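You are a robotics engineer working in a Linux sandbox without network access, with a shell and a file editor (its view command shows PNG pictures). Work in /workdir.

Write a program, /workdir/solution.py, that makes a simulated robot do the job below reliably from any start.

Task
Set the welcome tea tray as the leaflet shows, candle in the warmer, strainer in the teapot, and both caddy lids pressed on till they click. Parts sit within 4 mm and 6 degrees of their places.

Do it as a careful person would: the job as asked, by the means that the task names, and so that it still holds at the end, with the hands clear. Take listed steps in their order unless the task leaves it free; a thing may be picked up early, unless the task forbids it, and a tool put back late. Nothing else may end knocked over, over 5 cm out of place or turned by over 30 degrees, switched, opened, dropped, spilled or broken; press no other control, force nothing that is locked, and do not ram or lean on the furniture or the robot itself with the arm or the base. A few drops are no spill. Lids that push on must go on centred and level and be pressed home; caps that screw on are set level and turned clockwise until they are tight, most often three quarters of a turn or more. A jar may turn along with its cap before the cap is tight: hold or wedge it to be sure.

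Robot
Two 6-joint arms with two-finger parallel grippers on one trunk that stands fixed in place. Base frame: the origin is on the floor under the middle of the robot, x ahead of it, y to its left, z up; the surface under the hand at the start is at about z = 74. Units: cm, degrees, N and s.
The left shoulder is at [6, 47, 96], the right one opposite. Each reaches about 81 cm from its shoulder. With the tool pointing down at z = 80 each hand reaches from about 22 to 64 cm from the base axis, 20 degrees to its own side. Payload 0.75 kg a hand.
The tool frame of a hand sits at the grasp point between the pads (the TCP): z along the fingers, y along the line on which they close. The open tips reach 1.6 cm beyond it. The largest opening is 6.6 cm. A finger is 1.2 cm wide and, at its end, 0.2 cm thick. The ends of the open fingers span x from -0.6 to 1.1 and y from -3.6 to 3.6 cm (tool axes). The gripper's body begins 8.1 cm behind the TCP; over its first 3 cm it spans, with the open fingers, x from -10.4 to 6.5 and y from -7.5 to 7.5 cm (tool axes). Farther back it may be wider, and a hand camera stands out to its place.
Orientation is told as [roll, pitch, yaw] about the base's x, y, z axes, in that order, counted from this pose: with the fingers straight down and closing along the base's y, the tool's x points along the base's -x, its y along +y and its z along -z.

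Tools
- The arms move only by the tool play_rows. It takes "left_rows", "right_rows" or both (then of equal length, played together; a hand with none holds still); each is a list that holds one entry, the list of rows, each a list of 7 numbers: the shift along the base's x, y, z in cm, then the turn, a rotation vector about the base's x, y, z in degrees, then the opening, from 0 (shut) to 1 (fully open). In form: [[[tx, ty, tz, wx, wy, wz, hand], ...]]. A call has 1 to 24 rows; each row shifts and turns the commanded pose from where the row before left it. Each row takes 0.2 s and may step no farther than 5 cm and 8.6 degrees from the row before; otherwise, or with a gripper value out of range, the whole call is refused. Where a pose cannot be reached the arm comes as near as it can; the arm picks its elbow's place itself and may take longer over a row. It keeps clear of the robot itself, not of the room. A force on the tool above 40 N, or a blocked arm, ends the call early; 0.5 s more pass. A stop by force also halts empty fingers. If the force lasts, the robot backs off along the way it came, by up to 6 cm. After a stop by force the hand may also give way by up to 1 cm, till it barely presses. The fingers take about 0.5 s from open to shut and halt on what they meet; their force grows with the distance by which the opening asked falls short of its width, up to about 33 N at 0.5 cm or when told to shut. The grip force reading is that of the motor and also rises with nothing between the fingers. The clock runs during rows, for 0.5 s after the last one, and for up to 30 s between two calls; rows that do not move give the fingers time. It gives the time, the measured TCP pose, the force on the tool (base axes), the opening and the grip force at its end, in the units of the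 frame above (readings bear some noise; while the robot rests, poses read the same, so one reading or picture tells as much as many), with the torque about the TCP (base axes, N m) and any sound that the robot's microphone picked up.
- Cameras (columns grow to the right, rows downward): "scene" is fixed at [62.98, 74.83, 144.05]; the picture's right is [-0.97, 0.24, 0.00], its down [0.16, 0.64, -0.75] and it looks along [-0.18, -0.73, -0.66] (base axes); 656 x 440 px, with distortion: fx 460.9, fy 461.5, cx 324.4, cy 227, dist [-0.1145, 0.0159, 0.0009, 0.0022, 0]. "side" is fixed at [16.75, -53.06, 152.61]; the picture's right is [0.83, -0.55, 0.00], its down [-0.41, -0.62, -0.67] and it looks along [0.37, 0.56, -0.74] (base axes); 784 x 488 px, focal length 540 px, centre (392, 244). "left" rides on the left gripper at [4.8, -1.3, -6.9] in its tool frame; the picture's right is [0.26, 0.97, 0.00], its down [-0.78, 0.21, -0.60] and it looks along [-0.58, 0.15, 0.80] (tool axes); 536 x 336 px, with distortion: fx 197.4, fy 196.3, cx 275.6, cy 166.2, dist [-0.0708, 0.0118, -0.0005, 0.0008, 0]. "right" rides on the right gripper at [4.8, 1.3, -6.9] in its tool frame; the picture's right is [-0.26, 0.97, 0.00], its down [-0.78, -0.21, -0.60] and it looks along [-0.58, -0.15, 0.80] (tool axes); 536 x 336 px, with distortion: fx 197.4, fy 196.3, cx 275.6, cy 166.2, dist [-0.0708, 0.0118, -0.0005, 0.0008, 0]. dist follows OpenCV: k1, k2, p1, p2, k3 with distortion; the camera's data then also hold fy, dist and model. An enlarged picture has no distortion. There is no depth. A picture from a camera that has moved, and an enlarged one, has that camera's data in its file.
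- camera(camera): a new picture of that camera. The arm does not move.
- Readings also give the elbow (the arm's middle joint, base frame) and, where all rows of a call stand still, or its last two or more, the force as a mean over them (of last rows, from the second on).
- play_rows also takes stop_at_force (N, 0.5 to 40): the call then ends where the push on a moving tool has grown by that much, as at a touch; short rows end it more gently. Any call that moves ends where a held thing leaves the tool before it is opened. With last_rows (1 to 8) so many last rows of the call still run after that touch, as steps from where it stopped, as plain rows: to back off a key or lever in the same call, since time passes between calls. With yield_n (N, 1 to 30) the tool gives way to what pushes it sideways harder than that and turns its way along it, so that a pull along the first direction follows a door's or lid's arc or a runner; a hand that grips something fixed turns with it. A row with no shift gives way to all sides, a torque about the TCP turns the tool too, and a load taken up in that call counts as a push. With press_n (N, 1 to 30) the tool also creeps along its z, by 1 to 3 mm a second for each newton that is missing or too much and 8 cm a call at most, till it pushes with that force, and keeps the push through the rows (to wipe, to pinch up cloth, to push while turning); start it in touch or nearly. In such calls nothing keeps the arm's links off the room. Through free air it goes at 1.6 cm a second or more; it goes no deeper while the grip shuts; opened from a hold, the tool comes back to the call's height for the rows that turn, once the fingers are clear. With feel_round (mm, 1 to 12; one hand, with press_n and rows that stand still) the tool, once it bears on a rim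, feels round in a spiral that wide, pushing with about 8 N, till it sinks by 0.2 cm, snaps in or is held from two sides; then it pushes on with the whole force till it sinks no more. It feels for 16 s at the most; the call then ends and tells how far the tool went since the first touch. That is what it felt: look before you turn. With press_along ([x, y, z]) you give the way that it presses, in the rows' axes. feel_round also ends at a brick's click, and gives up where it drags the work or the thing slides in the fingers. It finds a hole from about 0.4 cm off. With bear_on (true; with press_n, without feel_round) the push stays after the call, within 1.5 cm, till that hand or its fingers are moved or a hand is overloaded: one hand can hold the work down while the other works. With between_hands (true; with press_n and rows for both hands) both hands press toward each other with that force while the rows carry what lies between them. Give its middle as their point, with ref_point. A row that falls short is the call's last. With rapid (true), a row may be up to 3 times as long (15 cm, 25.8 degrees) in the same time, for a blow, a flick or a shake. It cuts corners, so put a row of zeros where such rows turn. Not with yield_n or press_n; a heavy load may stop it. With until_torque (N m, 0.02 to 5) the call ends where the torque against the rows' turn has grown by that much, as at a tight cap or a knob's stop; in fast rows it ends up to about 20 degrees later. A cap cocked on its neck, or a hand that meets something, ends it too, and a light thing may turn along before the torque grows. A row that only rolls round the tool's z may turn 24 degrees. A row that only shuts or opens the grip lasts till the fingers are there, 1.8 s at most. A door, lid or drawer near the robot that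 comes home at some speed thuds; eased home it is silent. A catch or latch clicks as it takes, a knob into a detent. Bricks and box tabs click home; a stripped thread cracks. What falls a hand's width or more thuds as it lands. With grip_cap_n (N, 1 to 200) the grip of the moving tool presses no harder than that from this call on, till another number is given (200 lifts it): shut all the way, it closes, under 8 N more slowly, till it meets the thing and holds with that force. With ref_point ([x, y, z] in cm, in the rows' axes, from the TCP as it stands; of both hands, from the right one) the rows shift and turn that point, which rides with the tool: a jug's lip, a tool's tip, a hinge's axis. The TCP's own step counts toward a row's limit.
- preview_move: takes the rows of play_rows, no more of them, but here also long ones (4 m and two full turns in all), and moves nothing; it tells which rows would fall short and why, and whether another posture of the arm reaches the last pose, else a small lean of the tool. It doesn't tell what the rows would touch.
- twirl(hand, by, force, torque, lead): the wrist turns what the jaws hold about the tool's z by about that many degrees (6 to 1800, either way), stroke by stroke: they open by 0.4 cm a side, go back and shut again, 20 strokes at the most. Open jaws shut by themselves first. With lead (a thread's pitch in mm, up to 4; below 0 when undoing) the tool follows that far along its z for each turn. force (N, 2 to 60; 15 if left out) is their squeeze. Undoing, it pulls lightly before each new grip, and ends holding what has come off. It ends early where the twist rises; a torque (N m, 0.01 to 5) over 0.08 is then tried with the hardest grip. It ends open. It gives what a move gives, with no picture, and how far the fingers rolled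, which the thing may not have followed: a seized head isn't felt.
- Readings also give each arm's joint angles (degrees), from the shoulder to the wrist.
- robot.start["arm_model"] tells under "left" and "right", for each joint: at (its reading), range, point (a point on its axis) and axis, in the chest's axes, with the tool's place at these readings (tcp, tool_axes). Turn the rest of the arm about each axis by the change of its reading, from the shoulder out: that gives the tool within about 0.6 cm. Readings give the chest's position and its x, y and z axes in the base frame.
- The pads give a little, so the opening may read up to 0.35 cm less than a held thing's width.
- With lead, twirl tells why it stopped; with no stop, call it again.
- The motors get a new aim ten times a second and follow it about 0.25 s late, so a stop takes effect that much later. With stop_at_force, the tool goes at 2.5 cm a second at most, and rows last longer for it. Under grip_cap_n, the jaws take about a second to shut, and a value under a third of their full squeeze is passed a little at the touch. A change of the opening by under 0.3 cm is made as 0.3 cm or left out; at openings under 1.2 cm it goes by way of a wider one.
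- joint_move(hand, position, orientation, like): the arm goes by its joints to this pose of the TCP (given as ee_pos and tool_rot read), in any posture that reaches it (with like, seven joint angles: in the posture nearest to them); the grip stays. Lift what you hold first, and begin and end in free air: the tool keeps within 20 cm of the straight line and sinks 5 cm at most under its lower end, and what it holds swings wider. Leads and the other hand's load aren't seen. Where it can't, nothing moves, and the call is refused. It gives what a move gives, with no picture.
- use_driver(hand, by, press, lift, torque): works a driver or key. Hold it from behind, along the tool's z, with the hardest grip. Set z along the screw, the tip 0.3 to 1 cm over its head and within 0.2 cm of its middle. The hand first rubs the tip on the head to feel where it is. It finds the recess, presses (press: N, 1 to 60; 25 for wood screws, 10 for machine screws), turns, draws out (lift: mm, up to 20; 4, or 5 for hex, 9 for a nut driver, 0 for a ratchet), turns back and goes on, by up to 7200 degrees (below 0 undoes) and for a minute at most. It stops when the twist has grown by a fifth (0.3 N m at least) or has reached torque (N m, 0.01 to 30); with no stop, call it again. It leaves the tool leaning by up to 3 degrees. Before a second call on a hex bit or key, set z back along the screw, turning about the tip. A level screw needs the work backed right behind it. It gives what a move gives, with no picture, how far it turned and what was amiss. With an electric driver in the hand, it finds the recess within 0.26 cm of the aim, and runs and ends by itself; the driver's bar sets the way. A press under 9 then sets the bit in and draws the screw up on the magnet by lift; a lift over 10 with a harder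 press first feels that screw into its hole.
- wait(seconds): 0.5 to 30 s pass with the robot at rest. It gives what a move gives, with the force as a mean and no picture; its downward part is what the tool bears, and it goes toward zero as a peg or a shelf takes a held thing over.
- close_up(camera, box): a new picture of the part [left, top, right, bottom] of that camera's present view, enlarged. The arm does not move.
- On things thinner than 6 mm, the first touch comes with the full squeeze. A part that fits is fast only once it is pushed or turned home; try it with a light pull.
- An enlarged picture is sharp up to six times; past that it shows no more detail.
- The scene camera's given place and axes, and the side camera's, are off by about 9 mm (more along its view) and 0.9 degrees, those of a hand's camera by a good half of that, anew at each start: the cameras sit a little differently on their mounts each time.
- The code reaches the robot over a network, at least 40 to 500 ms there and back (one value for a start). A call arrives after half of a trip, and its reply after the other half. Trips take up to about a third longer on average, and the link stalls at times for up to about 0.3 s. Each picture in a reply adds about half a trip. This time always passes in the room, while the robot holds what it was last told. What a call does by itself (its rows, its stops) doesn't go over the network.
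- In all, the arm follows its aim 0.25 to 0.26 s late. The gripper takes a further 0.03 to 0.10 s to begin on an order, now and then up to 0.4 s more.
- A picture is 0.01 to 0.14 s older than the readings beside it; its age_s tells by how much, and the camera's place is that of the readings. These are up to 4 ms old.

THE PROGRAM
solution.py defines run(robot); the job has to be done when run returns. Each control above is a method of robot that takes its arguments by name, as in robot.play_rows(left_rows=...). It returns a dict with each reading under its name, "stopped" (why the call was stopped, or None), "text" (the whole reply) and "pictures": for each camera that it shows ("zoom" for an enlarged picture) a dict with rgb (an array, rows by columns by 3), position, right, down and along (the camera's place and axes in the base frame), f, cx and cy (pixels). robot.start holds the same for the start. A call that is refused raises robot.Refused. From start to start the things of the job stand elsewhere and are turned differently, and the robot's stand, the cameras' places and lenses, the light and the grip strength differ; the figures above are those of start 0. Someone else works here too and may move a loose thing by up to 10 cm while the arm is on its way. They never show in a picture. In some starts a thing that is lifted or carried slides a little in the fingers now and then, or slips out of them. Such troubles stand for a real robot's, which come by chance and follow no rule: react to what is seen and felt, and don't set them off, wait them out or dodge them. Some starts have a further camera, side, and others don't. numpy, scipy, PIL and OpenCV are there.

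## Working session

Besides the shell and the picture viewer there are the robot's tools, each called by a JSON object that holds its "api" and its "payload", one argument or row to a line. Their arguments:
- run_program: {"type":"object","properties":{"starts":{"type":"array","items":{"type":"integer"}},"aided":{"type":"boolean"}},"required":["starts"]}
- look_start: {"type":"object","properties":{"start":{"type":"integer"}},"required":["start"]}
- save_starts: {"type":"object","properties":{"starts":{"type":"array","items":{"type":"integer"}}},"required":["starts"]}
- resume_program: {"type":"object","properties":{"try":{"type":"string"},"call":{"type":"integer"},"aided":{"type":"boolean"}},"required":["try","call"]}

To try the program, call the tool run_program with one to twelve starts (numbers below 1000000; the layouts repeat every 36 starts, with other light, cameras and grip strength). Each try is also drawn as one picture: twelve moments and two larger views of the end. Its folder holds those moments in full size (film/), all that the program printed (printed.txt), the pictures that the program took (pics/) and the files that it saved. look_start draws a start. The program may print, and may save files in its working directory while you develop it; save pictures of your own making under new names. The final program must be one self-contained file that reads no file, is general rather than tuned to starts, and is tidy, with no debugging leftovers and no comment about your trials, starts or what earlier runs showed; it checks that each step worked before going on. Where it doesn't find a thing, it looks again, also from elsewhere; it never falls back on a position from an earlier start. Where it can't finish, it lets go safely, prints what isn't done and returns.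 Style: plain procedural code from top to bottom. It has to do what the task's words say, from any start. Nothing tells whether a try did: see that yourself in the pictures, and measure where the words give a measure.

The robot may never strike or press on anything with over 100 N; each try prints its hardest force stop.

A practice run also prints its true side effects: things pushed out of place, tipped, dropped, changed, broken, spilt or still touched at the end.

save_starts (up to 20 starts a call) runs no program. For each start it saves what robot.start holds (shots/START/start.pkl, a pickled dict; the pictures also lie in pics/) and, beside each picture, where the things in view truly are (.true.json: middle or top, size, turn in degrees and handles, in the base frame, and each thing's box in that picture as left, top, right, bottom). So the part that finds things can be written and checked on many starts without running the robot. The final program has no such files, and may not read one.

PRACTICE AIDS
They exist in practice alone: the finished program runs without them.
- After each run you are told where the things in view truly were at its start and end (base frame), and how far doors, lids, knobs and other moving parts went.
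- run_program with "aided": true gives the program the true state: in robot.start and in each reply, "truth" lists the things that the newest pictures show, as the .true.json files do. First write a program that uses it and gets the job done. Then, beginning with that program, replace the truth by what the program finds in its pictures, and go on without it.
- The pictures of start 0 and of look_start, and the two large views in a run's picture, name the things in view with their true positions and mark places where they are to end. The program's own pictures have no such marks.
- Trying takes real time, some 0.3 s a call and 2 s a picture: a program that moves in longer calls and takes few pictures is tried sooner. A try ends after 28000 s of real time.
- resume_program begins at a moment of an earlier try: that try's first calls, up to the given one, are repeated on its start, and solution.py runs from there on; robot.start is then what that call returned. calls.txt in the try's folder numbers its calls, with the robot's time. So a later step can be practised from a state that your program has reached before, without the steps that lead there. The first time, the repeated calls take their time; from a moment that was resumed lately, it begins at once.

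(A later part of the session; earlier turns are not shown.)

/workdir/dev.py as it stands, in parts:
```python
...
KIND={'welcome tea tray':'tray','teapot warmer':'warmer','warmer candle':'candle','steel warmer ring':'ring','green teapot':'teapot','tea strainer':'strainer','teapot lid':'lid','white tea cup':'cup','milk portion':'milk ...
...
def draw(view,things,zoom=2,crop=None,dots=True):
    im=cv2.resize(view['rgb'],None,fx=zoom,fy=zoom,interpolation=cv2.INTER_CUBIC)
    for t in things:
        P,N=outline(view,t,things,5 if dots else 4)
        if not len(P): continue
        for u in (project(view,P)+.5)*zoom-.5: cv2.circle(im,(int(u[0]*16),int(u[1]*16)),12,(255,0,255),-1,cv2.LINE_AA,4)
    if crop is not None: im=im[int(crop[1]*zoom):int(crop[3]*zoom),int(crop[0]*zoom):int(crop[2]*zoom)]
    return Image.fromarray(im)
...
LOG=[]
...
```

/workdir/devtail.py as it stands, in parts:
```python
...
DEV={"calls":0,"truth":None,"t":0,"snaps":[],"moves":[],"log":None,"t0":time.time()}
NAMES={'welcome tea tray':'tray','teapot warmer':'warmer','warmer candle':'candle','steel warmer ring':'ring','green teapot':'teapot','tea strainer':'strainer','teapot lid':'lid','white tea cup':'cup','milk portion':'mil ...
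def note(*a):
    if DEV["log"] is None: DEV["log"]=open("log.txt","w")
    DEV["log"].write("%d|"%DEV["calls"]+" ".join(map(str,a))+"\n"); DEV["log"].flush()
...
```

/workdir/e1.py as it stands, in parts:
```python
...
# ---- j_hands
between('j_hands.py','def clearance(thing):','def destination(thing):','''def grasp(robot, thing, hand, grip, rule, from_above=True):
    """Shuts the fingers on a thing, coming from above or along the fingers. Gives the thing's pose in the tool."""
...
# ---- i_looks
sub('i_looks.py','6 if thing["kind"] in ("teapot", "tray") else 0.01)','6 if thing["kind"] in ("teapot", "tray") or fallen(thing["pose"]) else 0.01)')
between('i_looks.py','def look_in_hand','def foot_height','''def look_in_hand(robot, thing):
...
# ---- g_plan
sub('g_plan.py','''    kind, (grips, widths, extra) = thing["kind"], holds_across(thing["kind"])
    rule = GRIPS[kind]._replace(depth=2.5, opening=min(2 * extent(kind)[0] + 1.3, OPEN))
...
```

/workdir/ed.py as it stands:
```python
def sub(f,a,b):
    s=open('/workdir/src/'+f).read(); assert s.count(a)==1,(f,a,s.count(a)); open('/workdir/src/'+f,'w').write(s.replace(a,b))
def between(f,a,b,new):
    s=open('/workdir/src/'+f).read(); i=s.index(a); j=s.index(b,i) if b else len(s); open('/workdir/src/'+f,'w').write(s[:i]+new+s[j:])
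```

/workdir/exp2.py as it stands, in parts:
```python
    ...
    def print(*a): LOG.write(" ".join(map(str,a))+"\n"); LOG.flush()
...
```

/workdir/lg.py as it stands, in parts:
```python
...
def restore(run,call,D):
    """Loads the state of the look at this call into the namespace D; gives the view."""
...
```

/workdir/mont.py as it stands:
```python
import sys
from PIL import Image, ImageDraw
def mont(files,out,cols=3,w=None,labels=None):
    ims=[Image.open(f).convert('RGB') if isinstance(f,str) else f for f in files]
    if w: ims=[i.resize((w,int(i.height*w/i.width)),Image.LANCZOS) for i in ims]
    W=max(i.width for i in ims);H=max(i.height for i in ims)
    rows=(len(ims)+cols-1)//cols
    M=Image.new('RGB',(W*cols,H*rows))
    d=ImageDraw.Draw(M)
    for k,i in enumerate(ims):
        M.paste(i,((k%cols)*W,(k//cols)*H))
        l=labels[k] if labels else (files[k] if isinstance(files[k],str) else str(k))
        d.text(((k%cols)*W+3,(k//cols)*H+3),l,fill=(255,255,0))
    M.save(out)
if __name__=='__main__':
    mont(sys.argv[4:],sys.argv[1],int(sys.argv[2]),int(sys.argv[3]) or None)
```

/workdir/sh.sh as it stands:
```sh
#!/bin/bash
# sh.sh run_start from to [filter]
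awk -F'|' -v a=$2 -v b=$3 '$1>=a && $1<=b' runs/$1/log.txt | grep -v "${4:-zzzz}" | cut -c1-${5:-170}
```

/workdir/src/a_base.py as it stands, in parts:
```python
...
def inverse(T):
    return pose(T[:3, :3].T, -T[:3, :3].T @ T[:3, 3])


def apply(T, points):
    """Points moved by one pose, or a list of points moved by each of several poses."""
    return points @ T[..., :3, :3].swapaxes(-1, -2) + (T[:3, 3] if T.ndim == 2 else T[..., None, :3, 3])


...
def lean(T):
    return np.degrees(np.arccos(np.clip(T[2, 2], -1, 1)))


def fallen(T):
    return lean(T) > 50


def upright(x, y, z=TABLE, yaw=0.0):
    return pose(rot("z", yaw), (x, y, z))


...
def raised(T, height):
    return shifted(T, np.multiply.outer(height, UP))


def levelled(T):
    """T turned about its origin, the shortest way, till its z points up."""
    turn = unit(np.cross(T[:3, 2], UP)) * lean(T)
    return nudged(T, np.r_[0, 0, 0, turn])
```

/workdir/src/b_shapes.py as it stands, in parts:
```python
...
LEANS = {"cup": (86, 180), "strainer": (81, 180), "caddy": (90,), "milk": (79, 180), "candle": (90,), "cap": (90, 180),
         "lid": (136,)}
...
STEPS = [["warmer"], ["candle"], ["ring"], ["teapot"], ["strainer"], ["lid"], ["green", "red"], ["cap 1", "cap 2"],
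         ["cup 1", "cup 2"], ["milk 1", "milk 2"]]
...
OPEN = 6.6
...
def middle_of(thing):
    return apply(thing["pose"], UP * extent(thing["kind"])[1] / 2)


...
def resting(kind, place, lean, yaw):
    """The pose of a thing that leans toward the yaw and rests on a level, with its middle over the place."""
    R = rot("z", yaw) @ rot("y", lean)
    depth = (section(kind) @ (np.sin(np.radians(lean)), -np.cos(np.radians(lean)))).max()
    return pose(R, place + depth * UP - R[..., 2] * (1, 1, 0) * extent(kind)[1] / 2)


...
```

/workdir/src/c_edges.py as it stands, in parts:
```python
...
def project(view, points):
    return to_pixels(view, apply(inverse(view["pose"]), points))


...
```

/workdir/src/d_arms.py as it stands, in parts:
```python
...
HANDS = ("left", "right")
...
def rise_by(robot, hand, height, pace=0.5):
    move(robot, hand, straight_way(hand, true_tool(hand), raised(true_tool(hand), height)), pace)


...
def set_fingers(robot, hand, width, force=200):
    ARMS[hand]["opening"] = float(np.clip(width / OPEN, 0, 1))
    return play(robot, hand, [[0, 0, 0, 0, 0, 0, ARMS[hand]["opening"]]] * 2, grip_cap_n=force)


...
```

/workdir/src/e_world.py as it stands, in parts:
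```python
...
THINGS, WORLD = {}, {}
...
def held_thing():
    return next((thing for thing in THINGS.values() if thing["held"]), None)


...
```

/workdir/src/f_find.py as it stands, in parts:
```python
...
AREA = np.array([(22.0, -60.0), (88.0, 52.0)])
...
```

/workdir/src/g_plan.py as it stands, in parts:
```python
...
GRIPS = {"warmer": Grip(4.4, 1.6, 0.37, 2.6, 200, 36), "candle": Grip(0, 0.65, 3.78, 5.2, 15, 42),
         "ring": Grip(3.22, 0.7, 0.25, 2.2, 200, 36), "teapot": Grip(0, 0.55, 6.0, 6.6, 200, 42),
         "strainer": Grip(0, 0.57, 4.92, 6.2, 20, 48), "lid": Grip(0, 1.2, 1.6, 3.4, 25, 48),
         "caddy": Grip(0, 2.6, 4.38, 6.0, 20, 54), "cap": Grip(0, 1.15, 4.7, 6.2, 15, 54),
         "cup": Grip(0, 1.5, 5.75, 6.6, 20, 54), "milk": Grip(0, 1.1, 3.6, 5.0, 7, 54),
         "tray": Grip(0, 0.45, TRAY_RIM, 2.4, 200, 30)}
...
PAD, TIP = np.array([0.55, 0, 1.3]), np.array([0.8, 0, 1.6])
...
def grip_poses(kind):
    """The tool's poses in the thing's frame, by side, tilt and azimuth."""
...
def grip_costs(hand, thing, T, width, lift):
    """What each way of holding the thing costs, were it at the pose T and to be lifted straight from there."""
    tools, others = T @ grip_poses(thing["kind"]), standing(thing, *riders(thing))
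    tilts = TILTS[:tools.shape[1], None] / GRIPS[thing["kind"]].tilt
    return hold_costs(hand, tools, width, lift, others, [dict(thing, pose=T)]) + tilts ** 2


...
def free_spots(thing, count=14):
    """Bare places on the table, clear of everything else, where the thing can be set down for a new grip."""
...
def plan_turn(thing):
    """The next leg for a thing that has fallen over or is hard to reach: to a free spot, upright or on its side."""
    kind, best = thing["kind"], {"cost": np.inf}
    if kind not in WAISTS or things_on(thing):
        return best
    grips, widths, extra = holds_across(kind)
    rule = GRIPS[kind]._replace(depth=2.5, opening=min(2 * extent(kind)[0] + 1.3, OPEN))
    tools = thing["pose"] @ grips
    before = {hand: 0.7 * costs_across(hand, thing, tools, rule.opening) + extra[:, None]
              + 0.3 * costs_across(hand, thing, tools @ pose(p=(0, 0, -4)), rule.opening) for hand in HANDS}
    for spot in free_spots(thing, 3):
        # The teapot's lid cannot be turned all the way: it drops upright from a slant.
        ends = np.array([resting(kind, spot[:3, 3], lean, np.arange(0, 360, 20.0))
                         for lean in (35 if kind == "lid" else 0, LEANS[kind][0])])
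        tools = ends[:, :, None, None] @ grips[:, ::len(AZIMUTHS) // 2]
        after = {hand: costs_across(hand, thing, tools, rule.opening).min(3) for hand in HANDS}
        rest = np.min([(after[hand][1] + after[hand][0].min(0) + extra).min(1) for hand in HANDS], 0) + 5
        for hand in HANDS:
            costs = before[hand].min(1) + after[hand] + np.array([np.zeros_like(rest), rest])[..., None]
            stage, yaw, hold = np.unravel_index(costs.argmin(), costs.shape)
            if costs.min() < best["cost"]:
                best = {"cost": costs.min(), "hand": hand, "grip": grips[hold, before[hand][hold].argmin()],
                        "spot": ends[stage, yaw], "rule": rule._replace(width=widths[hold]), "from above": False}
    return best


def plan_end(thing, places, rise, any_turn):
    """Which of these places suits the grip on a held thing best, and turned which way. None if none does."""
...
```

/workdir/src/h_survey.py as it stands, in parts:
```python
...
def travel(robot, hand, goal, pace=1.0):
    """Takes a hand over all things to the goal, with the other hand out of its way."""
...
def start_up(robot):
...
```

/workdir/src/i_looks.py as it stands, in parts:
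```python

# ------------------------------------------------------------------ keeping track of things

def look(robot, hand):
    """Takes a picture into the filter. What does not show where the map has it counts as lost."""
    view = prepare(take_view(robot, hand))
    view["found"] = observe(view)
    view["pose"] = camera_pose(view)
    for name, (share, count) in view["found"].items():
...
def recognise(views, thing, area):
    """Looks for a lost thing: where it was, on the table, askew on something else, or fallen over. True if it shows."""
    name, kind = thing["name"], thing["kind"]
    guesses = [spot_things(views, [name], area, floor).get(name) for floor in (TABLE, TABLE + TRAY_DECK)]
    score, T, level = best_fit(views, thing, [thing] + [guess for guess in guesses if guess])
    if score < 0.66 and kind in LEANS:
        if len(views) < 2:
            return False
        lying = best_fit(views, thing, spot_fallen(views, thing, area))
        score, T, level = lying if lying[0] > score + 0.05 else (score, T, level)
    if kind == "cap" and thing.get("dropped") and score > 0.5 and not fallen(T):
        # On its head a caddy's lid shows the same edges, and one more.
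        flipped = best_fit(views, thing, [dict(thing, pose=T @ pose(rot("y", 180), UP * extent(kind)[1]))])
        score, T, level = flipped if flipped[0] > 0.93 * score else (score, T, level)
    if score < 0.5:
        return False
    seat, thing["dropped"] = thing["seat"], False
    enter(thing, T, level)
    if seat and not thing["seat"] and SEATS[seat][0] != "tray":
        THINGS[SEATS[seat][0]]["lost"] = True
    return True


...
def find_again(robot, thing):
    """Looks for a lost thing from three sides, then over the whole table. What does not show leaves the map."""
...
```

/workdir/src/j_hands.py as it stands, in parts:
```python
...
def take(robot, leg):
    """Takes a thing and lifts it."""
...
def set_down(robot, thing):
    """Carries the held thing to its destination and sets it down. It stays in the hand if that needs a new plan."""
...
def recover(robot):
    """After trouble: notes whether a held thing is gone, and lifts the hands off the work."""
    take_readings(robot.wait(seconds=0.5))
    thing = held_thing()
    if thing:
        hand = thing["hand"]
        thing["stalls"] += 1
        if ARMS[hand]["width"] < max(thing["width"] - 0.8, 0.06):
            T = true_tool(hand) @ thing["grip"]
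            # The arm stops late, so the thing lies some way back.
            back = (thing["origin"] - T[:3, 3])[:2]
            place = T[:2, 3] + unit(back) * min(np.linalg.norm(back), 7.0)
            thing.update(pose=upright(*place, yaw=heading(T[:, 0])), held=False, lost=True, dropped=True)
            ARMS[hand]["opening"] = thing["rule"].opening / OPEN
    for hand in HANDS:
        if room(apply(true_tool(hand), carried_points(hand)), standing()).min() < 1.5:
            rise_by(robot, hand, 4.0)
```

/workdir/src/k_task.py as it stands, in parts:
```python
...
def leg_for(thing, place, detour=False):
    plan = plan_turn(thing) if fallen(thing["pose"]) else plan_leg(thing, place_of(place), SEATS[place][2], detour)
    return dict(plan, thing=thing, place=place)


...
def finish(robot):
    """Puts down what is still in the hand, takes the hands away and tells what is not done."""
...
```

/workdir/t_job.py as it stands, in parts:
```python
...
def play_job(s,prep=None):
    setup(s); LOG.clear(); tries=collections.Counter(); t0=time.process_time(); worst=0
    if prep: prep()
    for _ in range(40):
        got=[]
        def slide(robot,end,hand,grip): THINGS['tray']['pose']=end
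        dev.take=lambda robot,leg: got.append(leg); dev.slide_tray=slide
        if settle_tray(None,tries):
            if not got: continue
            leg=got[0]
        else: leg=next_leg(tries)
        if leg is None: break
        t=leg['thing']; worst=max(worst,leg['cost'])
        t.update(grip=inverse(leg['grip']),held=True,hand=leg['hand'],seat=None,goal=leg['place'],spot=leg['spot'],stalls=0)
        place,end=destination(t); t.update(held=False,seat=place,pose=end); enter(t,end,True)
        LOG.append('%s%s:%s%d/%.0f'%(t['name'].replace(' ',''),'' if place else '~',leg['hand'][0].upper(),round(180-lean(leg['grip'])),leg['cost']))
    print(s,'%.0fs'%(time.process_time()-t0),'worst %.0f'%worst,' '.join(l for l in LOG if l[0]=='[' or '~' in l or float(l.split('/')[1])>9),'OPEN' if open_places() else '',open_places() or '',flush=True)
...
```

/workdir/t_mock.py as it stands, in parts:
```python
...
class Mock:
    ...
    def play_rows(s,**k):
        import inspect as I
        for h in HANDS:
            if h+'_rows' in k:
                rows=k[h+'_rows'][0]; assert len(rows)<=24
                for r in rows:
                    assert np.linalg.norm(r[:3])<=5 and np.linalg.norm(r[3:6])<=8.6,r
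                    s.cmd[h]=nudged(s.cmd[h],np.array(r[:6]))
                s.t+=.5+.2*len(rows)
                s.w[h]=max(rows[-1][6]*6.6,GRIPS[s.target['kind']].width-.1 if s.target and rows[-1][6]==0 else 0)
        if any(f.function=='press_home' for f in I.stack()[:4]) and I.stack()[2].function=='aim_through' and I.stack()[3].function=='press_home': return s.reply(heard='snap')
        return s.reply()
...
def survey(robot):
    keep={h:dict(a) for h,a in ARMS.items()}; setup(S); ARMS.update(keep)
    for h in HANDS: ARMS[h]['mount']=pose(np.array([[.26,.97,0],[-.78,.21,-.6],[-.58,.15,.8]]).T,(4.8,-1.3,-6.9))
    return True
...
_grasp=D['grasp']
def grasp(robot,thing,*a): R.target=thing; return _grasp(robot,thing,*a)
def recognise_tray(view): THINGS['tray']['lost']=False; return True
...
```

```bash
cd /workdir; export OMP_NUM_THREADS=1 OPENBLAS_NUM_THREADS=1; cat > t_fall.py <<'EOF'
from dev import *
import dev; from lg import *
D=vars(dev)
def case(run,calls,name=None):
    views=[restore(run,c,D) for c in calls]
    lost=[t for t in THINGS.values() if t['lost']]; print(run,[t['name'] for t in lost])
    t=THINGS[name] if name else lost[0]
    tr=[(x['centre'],x['tilt'],x['yaw']) for v in views for x in v['truth'] if KIND.get(x['name'])==t['kind']]; print('  truth',tr[-2:],'believed',t['pose'][:3,3])
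    area=np.clip(t['pose'][:2,3]+[(-16,-16),(16,16)],*AREA); kept=t['pose']
    for n in (2,3):
        t.update(pose=kept,lost=True); LOG.clear(); t0=time.process_time(); ok=recognise(views[:n],t,area)
        print('  ',n,ok,middle_of(t),'lean %.0f'%lean(t['pose']),t['askew'],'%.1fs'%(time.process_time()-t0)); print('      ','\n       '.join(LOG))
    return views,t
if __name__=='__main__':
    ims=[]
    for run,calls in (('015_start119',(339,341,343)),('015_start130',(189,191,193)),('014_start85',(224,226,228))):
        try: views,t=case(run,calls)
        except Exception as e: import traceback; traceback.print_exc(); continue
        for v in views:
            u=project(v,middle_of(t)); ims.append(draw(v,[t],4,(u[0]-45,u[1]-45,u[0]+45,u[1]+45)))
        t0=time.process_time(); leg=plan_turn(t); print('  plan',leg['cost'],leg.get('hand'),'%.1fs'%(time.process_time()-t0))
        if np.isfinite(leg['cost']): print('   tilt before %.0f'%(180-lean(t['pose']@leg['grip'])),'spot',leg['spot'][:3,3],'lean %.0f'%lean(leg['spot']),leg['rule'],apply(leg['grip'],PAD))
    W=Image.new('RGB',(360*3,360*3))
    for k,i in enumerate(ims): W.paste(i,(k%3*360,k//3*360))
    W.save('pics/fall1.png')
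EOF
./sh.sh 014_start85 215 235 | head -20; python3 t_fall.py
```

```text
216|   grip miss [0.10 0.04 0.20] width 5.68
217|  set down cup 2 cup 2 [46.03 -7.49 74.74]
218|      >> stopped in row 8 (right hand): the held thing left the tool; the commanded pose is now the measured one ['heard: thud', 'stopped in row 8 (right hand): the h
218|TROUBLE the right arm was stopped in row 8 (right hand): the held thing left the tool; the commanded pose is now the measured one
220|find cup 2 right [ 64.11 -16.49  74.00]
224|   recognise level 0.21 [ 64.33 -16.15  74.00] False
224|   recognise askew 0.43 [ 65.15 -15.73  74.93] lean 44
224|   recognise level 0.15 [ 51.16 -24.03  74.00] False
224|   recognise askew 0.15 [ 51.25 -24.03  73.92] lean 1
224|   recognise askew 0.18 [ 51.82 -18.89  75.45] lean 3
226|   recognise level 0.20 [ 64.27 -16.81  74.00] False
226|   recognise askew 0.42 [ 65.21 -15.75  74.95] lean 43
226|   recognise level 0.28 [ 74.95 -29.41  74.00] False
226|   recognise askew 0.41 [ 74.63 -29.59  73.59] lean 9
226|   recognise askew 0.42 [ 72.87 -29.96  74.97] lean 12
228|   recognise level 0.20 [ 64.36 -16.22  74.01] False
228|   recognise askew 0.37 [ 65.38 -15.14  74.76] lean 42
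228|   recognise level 0.31 [ 75.13 -30.93  73.99] False
228|   recognise askew 0.48 [ 74.59 -30.39  73.59] lean 9
228|   recognise askew 0.41 [ 72.83 -29.97  74.77] lean 12
015_start119 ['cup 1']
  truth [([73.0, -25.4, 76.7], 86, -75.0), ([69.4, -34.5, 76.6], 0, 53.0)] believed [ 57.17 -10.05  74.  ]
   2 True [ 73.82 -24.99  76.72] lean 86 False 3.2s
       [recognise level 0.32 [57.25 -9.8  74.  ] lean 0 False]
       [recognise askew 0.34 [ 57.17 -10.05  73.73] lean 8]
       [recognise level 0.34 [44.85 -2.38 74.  ] lean 0 False]
       [recognise askew 0.40 [44.85 -1.96 74.22] lean 3]
       [recognise askew 0.39 [ 71.82 -24.32  76.08] lean 17]
       [recognise askew 0.46 [ 54.54 -10.49  78.29] lean 68]
       [recognise level 0.74 [ 71.44 -26.03  76.54] lean 86 False]
       [recognise askew 0.75 [ 71.43 -26.02  76.48] lean 84]
       [recognise askew 0.62 [51.17 -8.05 78.22] lean 100]
       [recognise askew 0.44 [62.87  7.85 77.99] lean 92]
       [recognise askew 0.41 [61.09 -3.9  78.34] lean 95]
       [recognise level 0.49 [ 65.23 -16.12  76.53] lean 86 False]
       [recognise askew 0.58 [ 65.05 -16.04  76.37] lean 85]
   3 True [ 73.93 -24.97  76.74] lean 86 False 4.6s
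       [recognise level 0.30 [57.48 -9.73 74.02] lean 0 False]
       [recognise askew 0.31 [57.28 -9.99 73.73] lean 8]
       [recognise askew 0.39 [ 71.43 -23.6   76.11] lean 14]
       [recognise level 0.77 [ 71.56 -26.02  76.56] lean 86 False]
       [recognise askew 0.77 [ 71.52 -25.96  76.52] lean 84]
       [recognise level 0.36 [ 72.97 -21.46  76.54] lean 86 False]
       [recognise askew 0.48 [ 72.71 -21.18  76.78] lean 85]
       [recognise askew 0.32 [55.68 -8.54 78.96] lean 83]
       [recognise askew 0.37 [56.51 -4.9  77.8 ] lean 85]
       [recognise askew 0.40 [68.94  3.01 77.79] lean 82]
       [recognise askew 0.44 [62.86  7.93 77.93] lean 92]
  plan 14.703212888067013 right 3.3s
   tilt before 41 spot [ 41.3  -31.25  76.54] lean 86 Grip(beside=0, depth=2.5, width=np.float64(5.5), opening=6.6, squeeze=20, tilt=54) [ 0.4  -0.07  3.09]
015_start130 ['strainer']
  truth [([31.9, -11.0, 76.7], 81, -58.0), ([31.9, -11.0, 76.7], 81, -58.0)] believed [43.53 -8.81 74.  ]
   2 False [43.53 -8.81 76.5 ] lean 0 False 3.8s
       [recognise level 0.25 [45.7  -8.53 74.  ] lean 0 False]
       [recognise askew 0.34 [45.42 -8.47 74.64] lean 24]
       [recognise level 0.27 [ 34.43 -11.94  74.  ] lean 0 False]
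       [recognise askew 0.30 [ 34.21 -11.63  73.57] lean 5]
       [recognise askew 0.27 [ 34.51 -11.57  75.11] lean 5]
       [recognise level 0.39 [ 32.77 -11.47  79.  ] lean 180 False]
       [recognise askew 0.38 [ 32.94 -11.16  79.11] lean 173]
       [recognise level 0.45 [ 50.96 -16.37  76.32] lean 81 False]
       [recognise askew 0.45 [ 51.04 -16.29  75.82] lean 83]
       [recognise askew 0.43 [43.32 -8.95 78.16] lean 78]
       [recognise level 0.38 [ 31.3  -13.33  76.34] lean 81 False]
       [recognise askew 0.54 [ 31.35 -13.06  76.  ] lean 86]
       [recognise level 0.43 [ 30.53 -10.46  76.34] lean 81 False]
       [recognise askew 0.36 [ 30.68 -11.13  75.97] lean 89]
       [recognise askew 0.45 [46.42 -6.41 77.83] lean 91]
   3 True [ 32.46 -10.96  76.74] lean 81 False 5.3s
       [recognise level 0.26 [45.72 -8.48 74.  ] lean 0 False]
       [recognise askew 0.34 [45.39 -8.57 74.67] lean 24]
       [recognise level 0.33 [ 33.03 -11.34  73.99] lean 0 False]
       [recognise askew 0.30 [ 32.83 -11.57  74.13] lean 15]
       [recognise askew 0.27 [ 33.16 -11.26  75.36] lean 14]
       [recognise level 0.38 [ 32.76 -11.44  78.99] lean 180 False]
       [recognise askew 0.40 [ 32.99 -11.15  79.1 ] lean 174]
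       [recognise level 0.66 [ 34.75 -11.87  76.35] lean 81 False]
       [recognise askew 0.66 [ 34.82 -11.89  76.23] lean 83]
       [recognise level 0.34 [ 31.88 -12.94  76.34] lean 81 False]
       [recognise askew 0.42 [ 31.73 -13.07  76.79] lean 88]
       [recognise level 0.44 [ 30.5  -10.39  76.32] lean 81 False]
       [recognise askew 0.48 [ 30.28 -10.95  75.59] lean 88]
       [recognise askew 0.46 [46.57 -6.21 78.04] lean 94]
       [recognise level 0.40 [33.04 -9.1  76.31] lean 81 False]
       [recognise askew 0.45 [33.46 -8.48 76.87] lean 88]
  plan 10.814482684449553 right 3.6s
   tilt before 3 spot [ 29.53 -15.5   76.34] lean 81 Grip(beside=0, depth=2.5, width=np.float64(4.7), opening=6.6, squeeze=20, tilt=48) [0.5  0.   2.15]
014_start85 ['cup 2']
  truth [([46.9, 0.0, 77.2], 0, 22.0), ([75.2, -30.6, 76.6], 180, -164.0)] believed [ 64.11 -16.5   74.  ]
   2 True [77.07 -9.34 77.2 ] lean 80 True 2.9s
       [recognise level 0.20 [ 64.4  -16.18  74.01] lean 0 False]
       [recognise askew 0.41 [ 65.36 -15.23  74.9 ] lean 42]
       [recognise level 0.30 [ 75.   -29.42  74.  ] lean 0 False]
       [recognise askew 0.41 [ 74.72 -29.57  73.54] lean 8]
       [recognise askew 0.40 [ 72.86 -29.96  74.99] lean 12]
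       [recognise level 0.50 [ 80.96 -22.54  76.54] lean 86 False]
       [recognise askew 0.52 [ 80.89 -22.55  76.79] lean 87]
       [recognise level 0.46 [79.33 -8.68 76.53] lean 86 False]
       [recognise askew 0.43 [79.27 -8.81 76.75] lean 85]
       [recognise level 0.46 [ 73.18 -10.85  76.51] lean 86 False]
       [recognise askew 0.42 [ 73.93 -10.77  75.88] lean 97]
       [recognise level 0.44 [ 78.48 -17.95  76.55] lean 86 False]
       [recognise askew 0.59 [ 78.2  -18.06  76.91] lean 84]
       [recognise level 0.42 [ 78.39 -11.46  76.56] lean 86 False]
       [recognise askew 0.61 [ 77.94 -11.74  76.76] lean 80]
       [recognise level 0.34 [ 75.61 -33.08  76.54] lean 86 False]
       [recognise askew 0.40 [ 75.6  -33.07  76.3 ] lean 84]
   3 True [ 74.96 -30.17  76.58] lean 180 False 4.2s
       [recognise level 0.20 [ 64.36 -16.22  74.01] lean 0 False]
       [recognise askew 0.37 [ 65.38 -15.14  74.76] lean 42]
       [recognise level 0.31 [ 75.15 -30.94  73.99] lean 0 False]
       [recognise askew 0.49 [ 74.33 -30.44  73.71] lean 12]
       [recognise askew 0.43 [ 72.84 -29.97  74.76] lean 11]
       [recognise level 0.47 [79.33 -8.91 76.55] lean 86 False]
       [recognise askew 0.45 [79.12 -8.91 76.74] lean 86]
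       [recognise level 0.44 [ 78.02 -23.67  76.54] lean 86 False]
       [recognise askew 0.36 [ 77.32 -24.55  77.05] lean 89]
       [recognise level 0.75 [ 74.96 -30.17  79.18] lean 180 False]
       [recognise askew 0.75 [ 75.03 -30.21  79.12] lean 179]
       [recognise level 0.46 [ 73.25 -10.82  76.52] lean 86 False]
       [recognise askew 0.44 [ 73.83 -10.83  75.93] lean 97]
       [recognise level 0.43 [ 80.65 -14.31  76.54] lean 86 False]
       [recognise askew 0.45 [ 80.87 -14.17  77.38] lean 88]
       [recognise level 0.35 [ 77.02 -13.4   76.54] lean 86 False]
       [recognise askew 0.54 [ 75.61 -12.89  76.4 ] lean 90]
  plan 14.30391112522943 right 4.1s
   tilt before 48 spot [ 41.3  -23.75  76.54] lean 86 Grip(beside=0, depth=2.5, width=np.float64(5.5), opening=6.6, squeeze=20, tilt=54) [-0.37  0.    3.13]
```

View /workdir/pics/fall1.png

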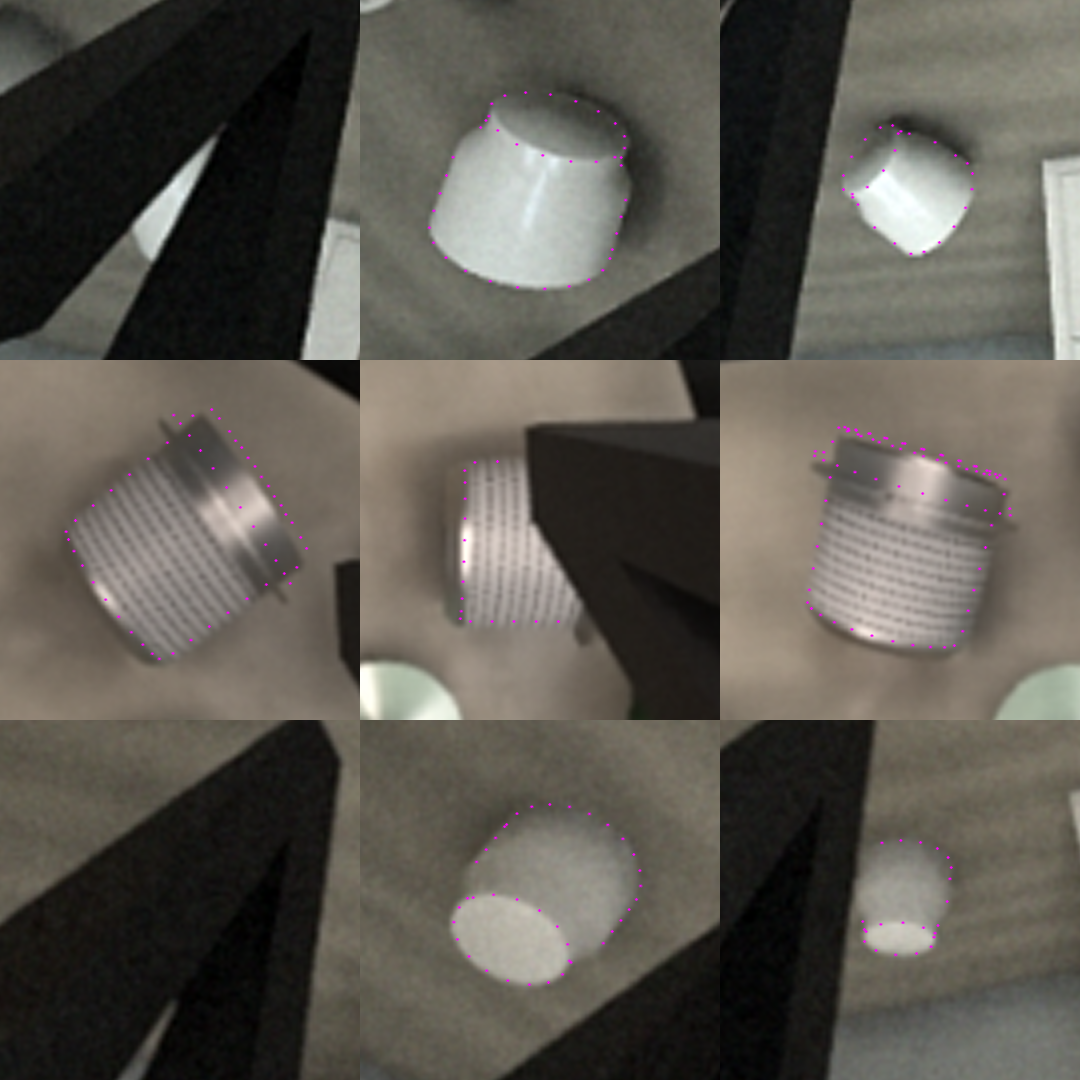

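```bash
cd /workdir; export OMP_NUM_THREADS=1 OPENBLAS_NUM_THREADS=1; cat > e2.py <<'EOF'
from ed import *
sub('i_looks.py','''    if score < 0.66 and kind in LEANS:
        if len(views) < 2:
            return False
        lying =''','''    if score < PLAIN and kind in LEANS:
        lying =''')
sub('i_looks.py','''    if score < 0.5:
        return False
    seat, thing["dropped"]''','''    # The fewer the views, the better a fit has to be.
    if score < np.interp(len(views), (2, 3, 4), (PLAIN if kind in LEANS else 0.58, 0.55, 0.5)):
        return False
    seat, thing["dropped"]''')
sub('i_looks.py','''keeping track of things

''','''keeping track of things

# A fit that finds this share of a thing's edges leaves no doubt.
PLAIN = 0.66


''')
sub('j_hands.py','min(np.linalg.norm(back), 7.0)','min(np.linalg.norm(back), 9.0)')
sub('g_plan.py','rule._replace(width=widths[hold])','rule._replace(width=float(widths[hold]))')
EOF
python3 e2.py
sed -i "s/s.w\[h\]=max(rows\[-1\]\[6\]\*6.6,GRIPS\[s.target\['kind'\]\].width-.1/s.w[h]=max(rows[-1][6]*6.6,s.target.width-.1/; s/def grasp(robot,thing,\*a): R.target=thing; return/def grasp(robot,thing,*a): R.target=a[2]; return/" t_mock.py
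sed -i "s/t.update(grip=inverse(leg\['grip'\]),held=True/t.update(rule=leg['rule'],grip=inverse(leg['grip']),held=True/" t_job.py
cat > x_tip.py <<'EOF'
# practice harness: lays things over on purpose, then has the program find and right them
def truth_of(thing):
    L=[(x['centre'],x['tilt']) for x in (DEV["truth"] or []) if NAMES.get(x['name'])==thing['kind']]
    return min(L,key=lambda x:np.linalg.norm(np.array(x[0])-middle_of(thing)),default=None)
def tip(robot,thing,rng):
    kind=thing['kind']; rule=GRIPS[kind]
    costs=np.array([grip_costs(h,thing,levelled(thing['pose']),rule.opening,2.0) for h in HANDS]); costs[:,:,:12]=np.inf
    if not np.isfinite(costs.min()): return False
    b=np.unravel_index(costs.argmin(),costs.shape); hand=HANDS[b[0]]; grip=grip_poses(kind)[b[1:]]
    L=rng.uniform(62,95) if kind in('cup','strainer','caddy','milk') else rng.uniform(85,98); h=rng.uniform(1,4)
    if kind=='lid': L=rng.uniform(92,100)
    spots=free_spots(thing); rng.shuffle(spots); end=None
    probe=dict(thing,grip=inverse(grip),hand=hand,held=True,rule=rule); thing['held']=True
    for spot in spots:
        end=plan_end(probe,raised(resting(kind,spot[:3,3],L,np.arange(0,360,20.)),h),0.,True)
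        if end is not None: break
    thing['held']=False
    if end is None: return False
    take(robot,dict(thing=thing,hand=hand,grip=grip,rule=rule,place=thing['name'],spot=None,**{'from above':True}))
    travel(robot,hand,end@inverse(thing['grip']),0.8)
    set_fingers(robot,hand,OPEN); rise_by(robot,hand,5.0)
    thing.update(pose=upright(*(end[:2,3]+rng.uniform(-4,4,2))),held=False,lost=True,dropped=True)
    note('TIPPED',thing['name'],'lean %.0f height %.1f'%(L,h),end[:3,3]); return True
def _run(robot):
    start_up(robot); survey(robot); rng=np.random.default_rng(int(abs(robot.start['left_ee_pos'][0])*100))
    for name in rng.permutation(['cup 1','strainer','green','milk 1','candle','cap 1','lid'])[:TIPS]:
        name=str(name); troubled=False
        try:
            if name not in THINGS or not tip(robot,THINGS[name],rng): note('SKIP',name); continue
        except (Trouble,robot.Refused) as e: note('TROUBLE',e); troubled=True
        legs=0
        for step in range(22):
            try:
                if troubled: troubled=False; recover(robot); continue
                thing=THINGS.get(name); lost=[t for t in THINGS.values() if t['lost']]
                if thing is None: note('RESULT',name,'GONE'); break
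                if thing['held']: set_down(robot,thing)
                elif lost:
                    find_again(robot,lost[0]); note('FOUND',lost[0]['name'],middle_of(lost[0]),'lean %.0f'%lean(lost[0]['pose']),lost[0]['askew'],'truth',truth_of(lost[0]))
                elif fallen(thing['pose']):
                    leg=leg_for(thing,name)
                    if not np.isfinite(leg['cost']): note('RESULT',name,'NO PLAN',truth_of(thing)); break
                    note(name,'turn',leg['hand'],'cost %.1f'%leg['cost'],'tilt %.0f'%(180-lean(thing['pose']@leg['grip'])),'to lean %.0f'%lean(leg['spot']),'pad',apply(leg['grip'],PAD),'truth',truth_of(thing)); legs+=1
                    take(robot,leg)
                else: note('RESULT',name,'legs',legs,middle_of(thing),'truth',truth_of(thing)); break
            except (Trouble,robot.Refused) as e: note('TROUBLE',e); troubled=True
        else:
            note('RESULT',name,'OUT OF STEPS')
            if held_thing(): break
    finish(robot)
TIPS=7
EOF
timeout 550 python3 t_mock.py 28 35 19; python3 build.py devtail.py x_tip.py
```

```text
The tray is set.
28 227 calls 390 s cpu 18 ['[press cap 2 right tilt 24.0 cost 2.0]', '[press cap 1 right tilt 21.0 cost 1.7]', '[END []]']
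   min gap held 1.1 empty 1.8 dq 14 mean height 5.3
The tray is set.
35 242 calls 457 s cpu 15 ['[press cap 2 left tilt 12.0 cost 2.2]', '[press cap 1 left tilt 6.0 cost 1.8]', '[END []]']
   min gap held 0.8 empty 1.8 dq 11 mean height 7.8
The tray is set.
19 246 calls 450 s cpu 26 ['[press cap 1 right tilt 27.0 cost 2.4]', '[press cap 2 left tilt 21.0 cost 2.7]', '[END []]']
   min gap held 1.8 empty 2.1 dq 13 mean height 5.8
2337 lines
```

{"api": "run_program", "payload": {
  "starts": [0,1,2,4],
  "aided": true
}}

```text
start 0: the program crashed; ended at 98 s after 44 calls; force stops 0; side effects: none; picture: runs/016_start0/film.png
truly, at the start (base frame, cm): welcome tea tray middle [55.1, 6.9, 75.0], turned -85.0 degrees; teapot warmer middle [37.6, 32.6, 76.1], turned 144.0 degrees; warmer candle middle [34.7, 22.6, 74.8], turned -84.0 degrees; steel warmer ring middle [52.0, 32.1, 74.8], turned -78.0 degrees; green teapot middle [64.3, 32.5, 77.7], turned 90.0 degrees; tea strainer middle [36.6, 8.8, 76.5], turned 107.0 degrees; teapot lid middle [49.5, -15.2, 75.5], turned 125.0 degrees; white tea cup middle [74.3, -20.4, 76.6], turned -106.0 degrees; white tea cup middle [70.8, -31.0, 76.6], turned 100.0 degrees; milk portion middle [52.4, -29.4, 75.2], turned -109.0 degrees; milk portion middle [50.0, -23.0, 75.2], turned 27.0 degrees; green tea caddy middle [42.1, -23.4, 77.0], turned -92.0 degrees; red tea caddy middle [38.0, -16.4, 77.0], turned 148.0 degrees; caddy lid middle [43.1, -30.6, 74.8], turned -140.0 degrees; caddy lid middle [59.6, -16.1, 74.8], turned -30.0 degrees; thin red candle middle [44.3, -39.0, 77.9], turned 90.0 degrees
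truly, at the end (base frame, cm): welcome tea tray middle [55.1, 6.9, 75.0], turned -85.0 degrees; teapot warmer middle [37.6, 32.6, 76.1], turned 144.0 degrees; warmer candle middle [34.7, 22.6, 74.8], turned -84.0 degrees; steel warmer ring middle [52.0, 32.1, 74.8], turned -78.0 degrees; green teapot middle [64.3, 32.5, 77.7], turned 90.0 degrees; tea strainer middle [36.6, 8.8, 76.5], turned 107.0 degrees; teapot lid middle [49.5, -15.2, 75.5], turned 125.0 degrees; white tea cup middle [74.3, -20.4, 76.6], turned -106.0 degrees; white tea cup middle [70.8, -31.0, 76.6], turned 100.0 degrees; milk portion middle [52.4, -29.4, 75.2], turned -109.0 degrees; milk portion middle [50.0, -23.0, 75.2], turned 27.0 degrees; green tea caddy middle [38.8, -11.8, 76.2], turned -121.0 degrees; red tea caddy middle [38.0, -16.4, 77.0], turned 148.0 degrees; caddy lid middle [43.1, -30.6, 74.8], turned -140.0 degrees; caddy lid middle [59.6, -16.1, 74.8], turned -30.0 degrees; leaf sprig middle [39.3, 47.0, 76.4], turned -96.0 degrees
Traceback (most recent call last):
  File "solution.py", line 2280, in run
    try: _run(Spy(robot))
         ~~~~^^^^^^^^^^^^
  File "solution.py", line 2324, in _run
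    find_again(robot,lost[0]); note('FOUND',lost[0]['name'],middle_of(lost[0]),'lean %.0f'%lean(lost[0]['pose']),lost[0]['askew'],'truth',truth_of(lost[0]))
    ~~~~~~~~~~^^^^^^^^^^^^^^^
  File "solution.py", line 1772, in find_again
    views.append(look(robot, hand))
                 ~~~~^^^^^^^^^^^^^
  File "solution.py", line 1603, in look
    snapshot(view)  #D
    ~~~~~~~~^^^^^^
  File "solution.py", line 2260, in snapshot
    pickle.dump(dict(call=view["call"],hand=view["hand"],pose=view["pose"],q=view["q"],read=view["read"],tool=view["tool"],found=view.get("found"),truth=view["truth"],
    ~~~~~~~~~~~^^^^^^^^^^^^^^^^^^^^^^^^^^^^^^^^^^^^^^^^^^^^^^^^^^^^^^^^^^^^^^^^^^^^^^^^^^^^^^^^^^^^^^^^^^^^^^^^^^^^^^^^^^^^^^^^^^^^^^^^^^^^^^^^^^^^^^^^^^^^^^^^^^^^^^^^
_pickle.PicklingError: Can't pickle <class '<run_path>.Grip'>: import of module '<run_path>' failed

start 1: the program crashed; ended at 99 s after 50 calls; force stops 0; side effects: none; picture: runs/016_start1/film.png
truly, at the start (base frame, cm): welcome tea tray middle [50.8, 6.0, 75.0], turned -90.0 degrees; teapot warmer middle [33.1, 34.7, 76.1], turned -159.0 degrees; warmer candle middle [36.4, 20.9, 74.8], turned 91.0 degrees; steel warmer ring middle [47.3, 30.7, 74.8], turned 91.0 degrees; green teapot middle [59.8, 30.7, 77.7], turned 87.0 degrees; tea strainer middle [31.8, 12.7, 76.5], turned -59.0 degrees; teapot lid middle [37.4, -13.8, 75.5], turned -166.0 degrees; white tea cup middle [54.3, -17.1, 76.6], turned 14.0 degrees; white tea cup middle [63.3, -25.2, 76.6], turned -171.0 degrees; milk portion middle [34.5, -5.9, 75.2], turned 132.0 degrees; milk portion middle [43.3, -21.6, 75.2], turned 2.0 degrees; green tea caddy middle [65.8, -2.6, 77.0], turned -97.0 degrees; red tea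 caddy middle [36.5, -22.1, 77.0], turned -44.0 degrees; caddy lid middle [45.9, -15.4, 74.8], turned -91.0 degrees; caddy lid middle [63.2, -15.4, 74.8], turned -41.0 degrees; thin red candle middle [39.3, -39.0, 77.9], turned 90.0 degrees
truly, at the end (base frame, cm): welcome tea tray middle [50.8, 6.0, 75.0], turned -90.0 degrees; teapot warmer middle [33.1, 34.7, 76.1], turned -159.0 degrees; warmer candle middle [36.4, 20.9, 74.8], turned 91.0 degrees; steel warmer ring middle [47.3, 30.7, 74.8], turned 91.0 degrees; green teapot middle [59.8, 30.7, 77.7], turned 87.0 degrees; tea strainer middle [35.9, 4.2, 76.5], turned -67.0 degrees; teapot lid middle [37.4, -13.8, 75.5], turned -166.0 degrees; white tea cup middle [45.5, -29.2, 76.7], turned -38.0 degrees; white tea cup middle [63.3, -25.2, 76.6], turned -171.0 degrees; milk portion middle [34.5, -5.9, 75.2], turned 132.0 degrees; milk portion middle [43.3, -21.6, 75.2], turned 2.0 degrees; green tea caddy middle [65.8, -2.6, 77.0], turned -97.0 degrees; red tea caddy middle [36.5, -22.1, 77.0], turned -44.0 degrees; caddy lid middle [45.9, -15.4, 74.8], turned -91.0 degrees; caddy lid middle [63.2, -15.4, 74.8], turned -41.0 degrees; wooden elephant middle [32.1, -39.5, 76.0], turned -96.0 degrees
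Traceback (most recent call last):
  File "solution.py", line 2280, in run
    try: _run(Spy(robot))
         ~~~~^^^^^^^^^^^^
  File "solution.py", line 2324, in _run
    find_again(robot,lost[0]); note('FOUND',lost[0]['name'],middle_of(lost[0]),'lean %.0f'%lean(lost[0]['pose']),lost[0]['askew'],'truth',truth_of(lost[0]))
    ~~~~~~~~~~^^^^^^^^^^^^^^^
  File "solution.py", line 1772, in find_again
    views.append(look(robot, hand))
                 ~~~~^^^^^^^^^^^^^
  File "solution.py", line 1603, in look
    snapshot(view)  #D
    ~~~~~~~~^^^^^^
  File "solution.py", line 2260, in snapshot
    pickle.dump(dict(call=view["call"],hand=view["hand"],pose=view["pose"],q=view["q"],read=view["read"],tool=view["tool"],found=view.get("found"),truth=view["truth"],
    ~~~~~~~~~~~^^^^^^^^^^^^^^^^^^^^^^^^^^^^^^^^^^^^^^^^^^^^^^^^^^^^^^^^^^^^^^^^^^^^^^^^^^^^^^^^^^^^^^^^^^^^^^^^^^^^^^^^^^^^^^^^^^^^^^^^^^^^^^^^^^^^^^^^^^^^^^^^^^^^^^^^
_pickle.PicklingError: Can't pickle <class '<run_path>.Grip'>: import of module '<run_path>' failed

start 2: the program crashed; ended at 90 s after 45 calls; force stops 0; side effects: none; picture: runs/016_start2/film.png
truly, at the start (base frame, cm): welcome tea tray middle [52.5, 2.0, 75.0], turned -95.0 degrees; teapot warmer middle [33.7, 21.7, 76.1], turned 98.0 degrees; warmer candle middle [36.9, -1.3, 74.8], turned 175.0 degrees; steel warmer ring middle [46.8, 29.8, 74.8], turned 125.0 degrees; green teapot middle [59.6, 27.2, 77.7], turned 88.0 degrees; tea strainer middle [35.2, 9.2, 76.5], turned 81.0 degrees; teapot lid middle [34.7, -11.5, 75.5], turned -110.0 degrees; white tea cup middle [53.2, -22.0, 76.6], turned -172.0 degrees; white tea cup middle [66.2, -36.0, 76.6], turned 135.0 degrees; milk portion middle [35.2,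 -19.1, 75.2], turned 97.0 degrees; milk portion middle [72.0, -21.7, 75.2], turned 93.0 degrees; green tea caddy middle [46.9, -29.9, 77.0], turned -53.0 degrees; red tea caddy middle [38.4, -37.9, 77.0], turned -169.0 degrees; caddy lid middle [44.6, -18.0, 74.8], turned 3.0 degrees; caddy lid middle [32.0, -29.2, 74.8], turned -150.0 degrees; thin red candle middle [39.3, -44.0, 77.9], turned 90.0 degrees
truly, at the end (base frame, cm): welcome tea tray middle [52.5, 2.0, 75.0], turned -95.0 degrees; teapot warmer middle [33.7, 21.7, 76.1], turned 98.0 degrees; warmer candle middle [36.9, -1.3, 74.8], turned 175.0 degrees; steel warmer ring middle [46.8, 29.8, 74.8], turned 125.0 degrees; green teapot middle [59.6, 27.2, 77.7], turned 88.0 degrees; tea strainer middle [38.2, 5.9, 76.7], turned -16.0 degrees; teapot lid middle [34.7, -11.5, 75.5], turned -110.0 degrees; white tea cup middle [53.2, -22.0, 76.6], turned -172.0 degrees; white tea cup middle [66.2, -36.0, 76.6], turned 135.0 degrees; milk portion middle [35.2, -19.1, 75.2], turned 97.0 degrees; milk portion middle [72.0, -21.7, 75.2], turned 93.0 degrees; green tea caddy middle [46.9, -29.9, 77.0], turned -53.0 degrees; red tea caddy middle [38.4, -37.9, 77.0], turned -169.0 degrees; caddy lid middle [44.6, -18.0, 74.8], turned 3.0 degrees; caddy lid middle [32.0, -29.2, 74.8], turned -150.0 degrees; thin red candle middle [39.3, -44.0, 77.9], turned 90.0 degrees
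Traceback (most recent call last):
  File "solution.py", line 2280, in run
    try: _run(Spy(robot))
         ~~~~^^^^^^^^^^^^
  File "solution.py", line 2324, in _run
    find_again(robot,lost[0]); note('FOUND',lost[0]['name'],middle_of(lost[0]),'lean %.0f'%lean(lost[0]['pose']),lost[0]['askew'],'truth',truth_of(lost[0]))
    ~~~~~~~~~~^^^^^^^^^^^^^^^
  File "solution.py", line 1772, in find_again
    views.append(look(robot, hand))
                 ~~~~^^^^^^^^^^^^^
  File "solution.py", line 1603, in look
    snapshot(view)  #D
    ~~~~~~~~^^^^^^
  File "solution.py", line 2260, in snapshot
    pickle.dump(dict(call=view["call"],hand=view["hand"],pose=view["pose"],q=view["q"],read=view["read"],tool=view["tool"],found=view.get("found"),truth=view["truth"],
    ~~~~~~~~~~~^^^^^^^^^^^^^^^^^^^^^^^^^^^^^^^^^^^^^^^^^^^^^^^^^^^^^^^^^^^^^^^^^^^^^^^^^^^^^^^^^^^^^^^^^^^^^^^^^^^^^^^^^^^^^^^^^^^^^^^^^^^^^^^^^^^^^^^^^^^^^^^^^^^^^^^^
_pickle.PicklingError: Can't pickle <class '<run_path>.Grip'>: import of module '<run_path>' failed

start 4: the program crashed; ended at 81 s after 43 calls; force stops 0; side effects: none; picture: runs/016_start4/film.png
truly, at the start (base frame, cm): welcome tea tray middle [51.2, -1.4, 75.0], turned -90.0 degrees; teapot warmer middle [30.2, 22.0, 76.1], turned 144.0 degrees; warmer candle middle [35.9, 7.6, 74.8], turned 33.0 degrees; steel warmer ring middle [44.3, 22.2, 74.8], turned 169.0 degrees; green teapot middle [59.3, 22.5, 77.7], turned 90.0 degrees; tea strainer middle [33.2, -2.0, 76.5], turned 96.0 degrees; teapot lid middle [36.5, -9.7, 75.5], turned 88.0 degrees; white tea cup middle [52.0, -26.2, 76.6], turned 46.0 degrees; white tea cup middle [49.5, -41.0, 76.6], turned 73.0 degrees; milk portion middle [32.0, -19.9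, 75.2], turned -88.0 degrees; milk portion middle [30.6, -35.6, 75.2], turned 152.0 degrees; green tea caddy middle [60.4, -29.5, 77.0], turned -71.0 degrees; red tea caddy middle [38.4, -22.7, 77.0], turned -110.0 degrees; caddy lid middle [70.7, -35.6, 74.8], turned 66.0 degrees; caddy lid middle [39.6, -38.5, 74.8], turned -5.0 degrees; thin red candle middle [39.3, -49.0, 77.9], turned 90.0 degrees
truly, at the end (base frame, cm): welcome tea tray middle [51.2, -1.4, 75.0], turned -90.0 degrees; teapot warmer middle [30.2, 22.0, 76.1], turned 144.0 degrees; warmer candle middle [35.9, 7.6, 74.8], turned 33.0 degrees; steel warmer ring middle [44.3, 22.2, 74.8], turned 169.0 degrees; green teapot middle [59.3, 22.5, 77.7], turned 90.0 degrees; tea strainer middle [33.2, -2.0, 76.5], turned 96.0 degrees; teapot lid middle [36.5, -9.7, 75.5], turned 88.0 degrees; white tea cup middle [52.0, -26.2, 76.6], turned 46.0 degrees; white tea cup middle [49.5, -41.0, 76.6], turned 73.0 degrees; milk portion middle [32.0, -19.9, 75.2], turned -88.0 degrees; milk portion middle [30.6, -35.6, 75.2], turned 152.0 degrees; green tea caddy middle [60.4, -29.5, 77.0], turned -71.0 degrees; red tea caddy middle [38.4, -22.7, 77.0], turned -110.0 degrees; caddy lid middle [70.7, -35.6, 74.8], turned 66.0 degrees; caddy lid middle [45.4, -34.8, 74.8], turned 83.0 degrees; thin red candle middle [39.3, -49.0, 77.9], turned 90.0 degrees
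Traceback (most recent call last):
  File "solution.py", line 2280, in run
    try: _run(Spy(robot))
         ~~~~^^^^^^^^^^^^
  File "solution.py", line 2324, in _run
    find_again(robot,lost[0]); note('FOUND',lost[0]['name'],middle_of(lost[0]),'lean %.0f'%lean(lost[0]['pose']),lost[0]['askew'],'truth',truth_of(lost[0]))
    ~~~~~~~~~~^^^^^^^^^^^^^^^
  File "solution.py", line 1772, in find_again
    views.append(look(robot, hand))
                 ~~~~^^^^^^^^^^^^^
  File "solution.py", line 1603, in look
    snapshot(view)  #D
    ~~~~~~~~^^^^^^
  File "solution.py", line 2260, in snapshot
    pickle.dump(dict(call=view["call"],hand=view["hand"],pose=view["pose"],q=view["q"],read=view["read"],tool=view["tool"],found=view.get("found"),truth=view["truth"],
    ~~~~~~~~~~~^^^^^^^^^^^^^^^^^^^^^^^^^^^^^^^^^^^^^^^^^^^^^^^^^^^^^^^^^^^^^^^^^^^^^^^^^^^^^^^^^^^^^^^^^^^^^^^^^^^^^^^^^^^^^^^^^^^^^^^^^^^^^^^^^^^^^^^^^^^^^^^^^^^^^^^^
_pickle.PicklingError: Can't pickle <class '<run_path>.Grip'>: import of module '<run_path>' failed
```

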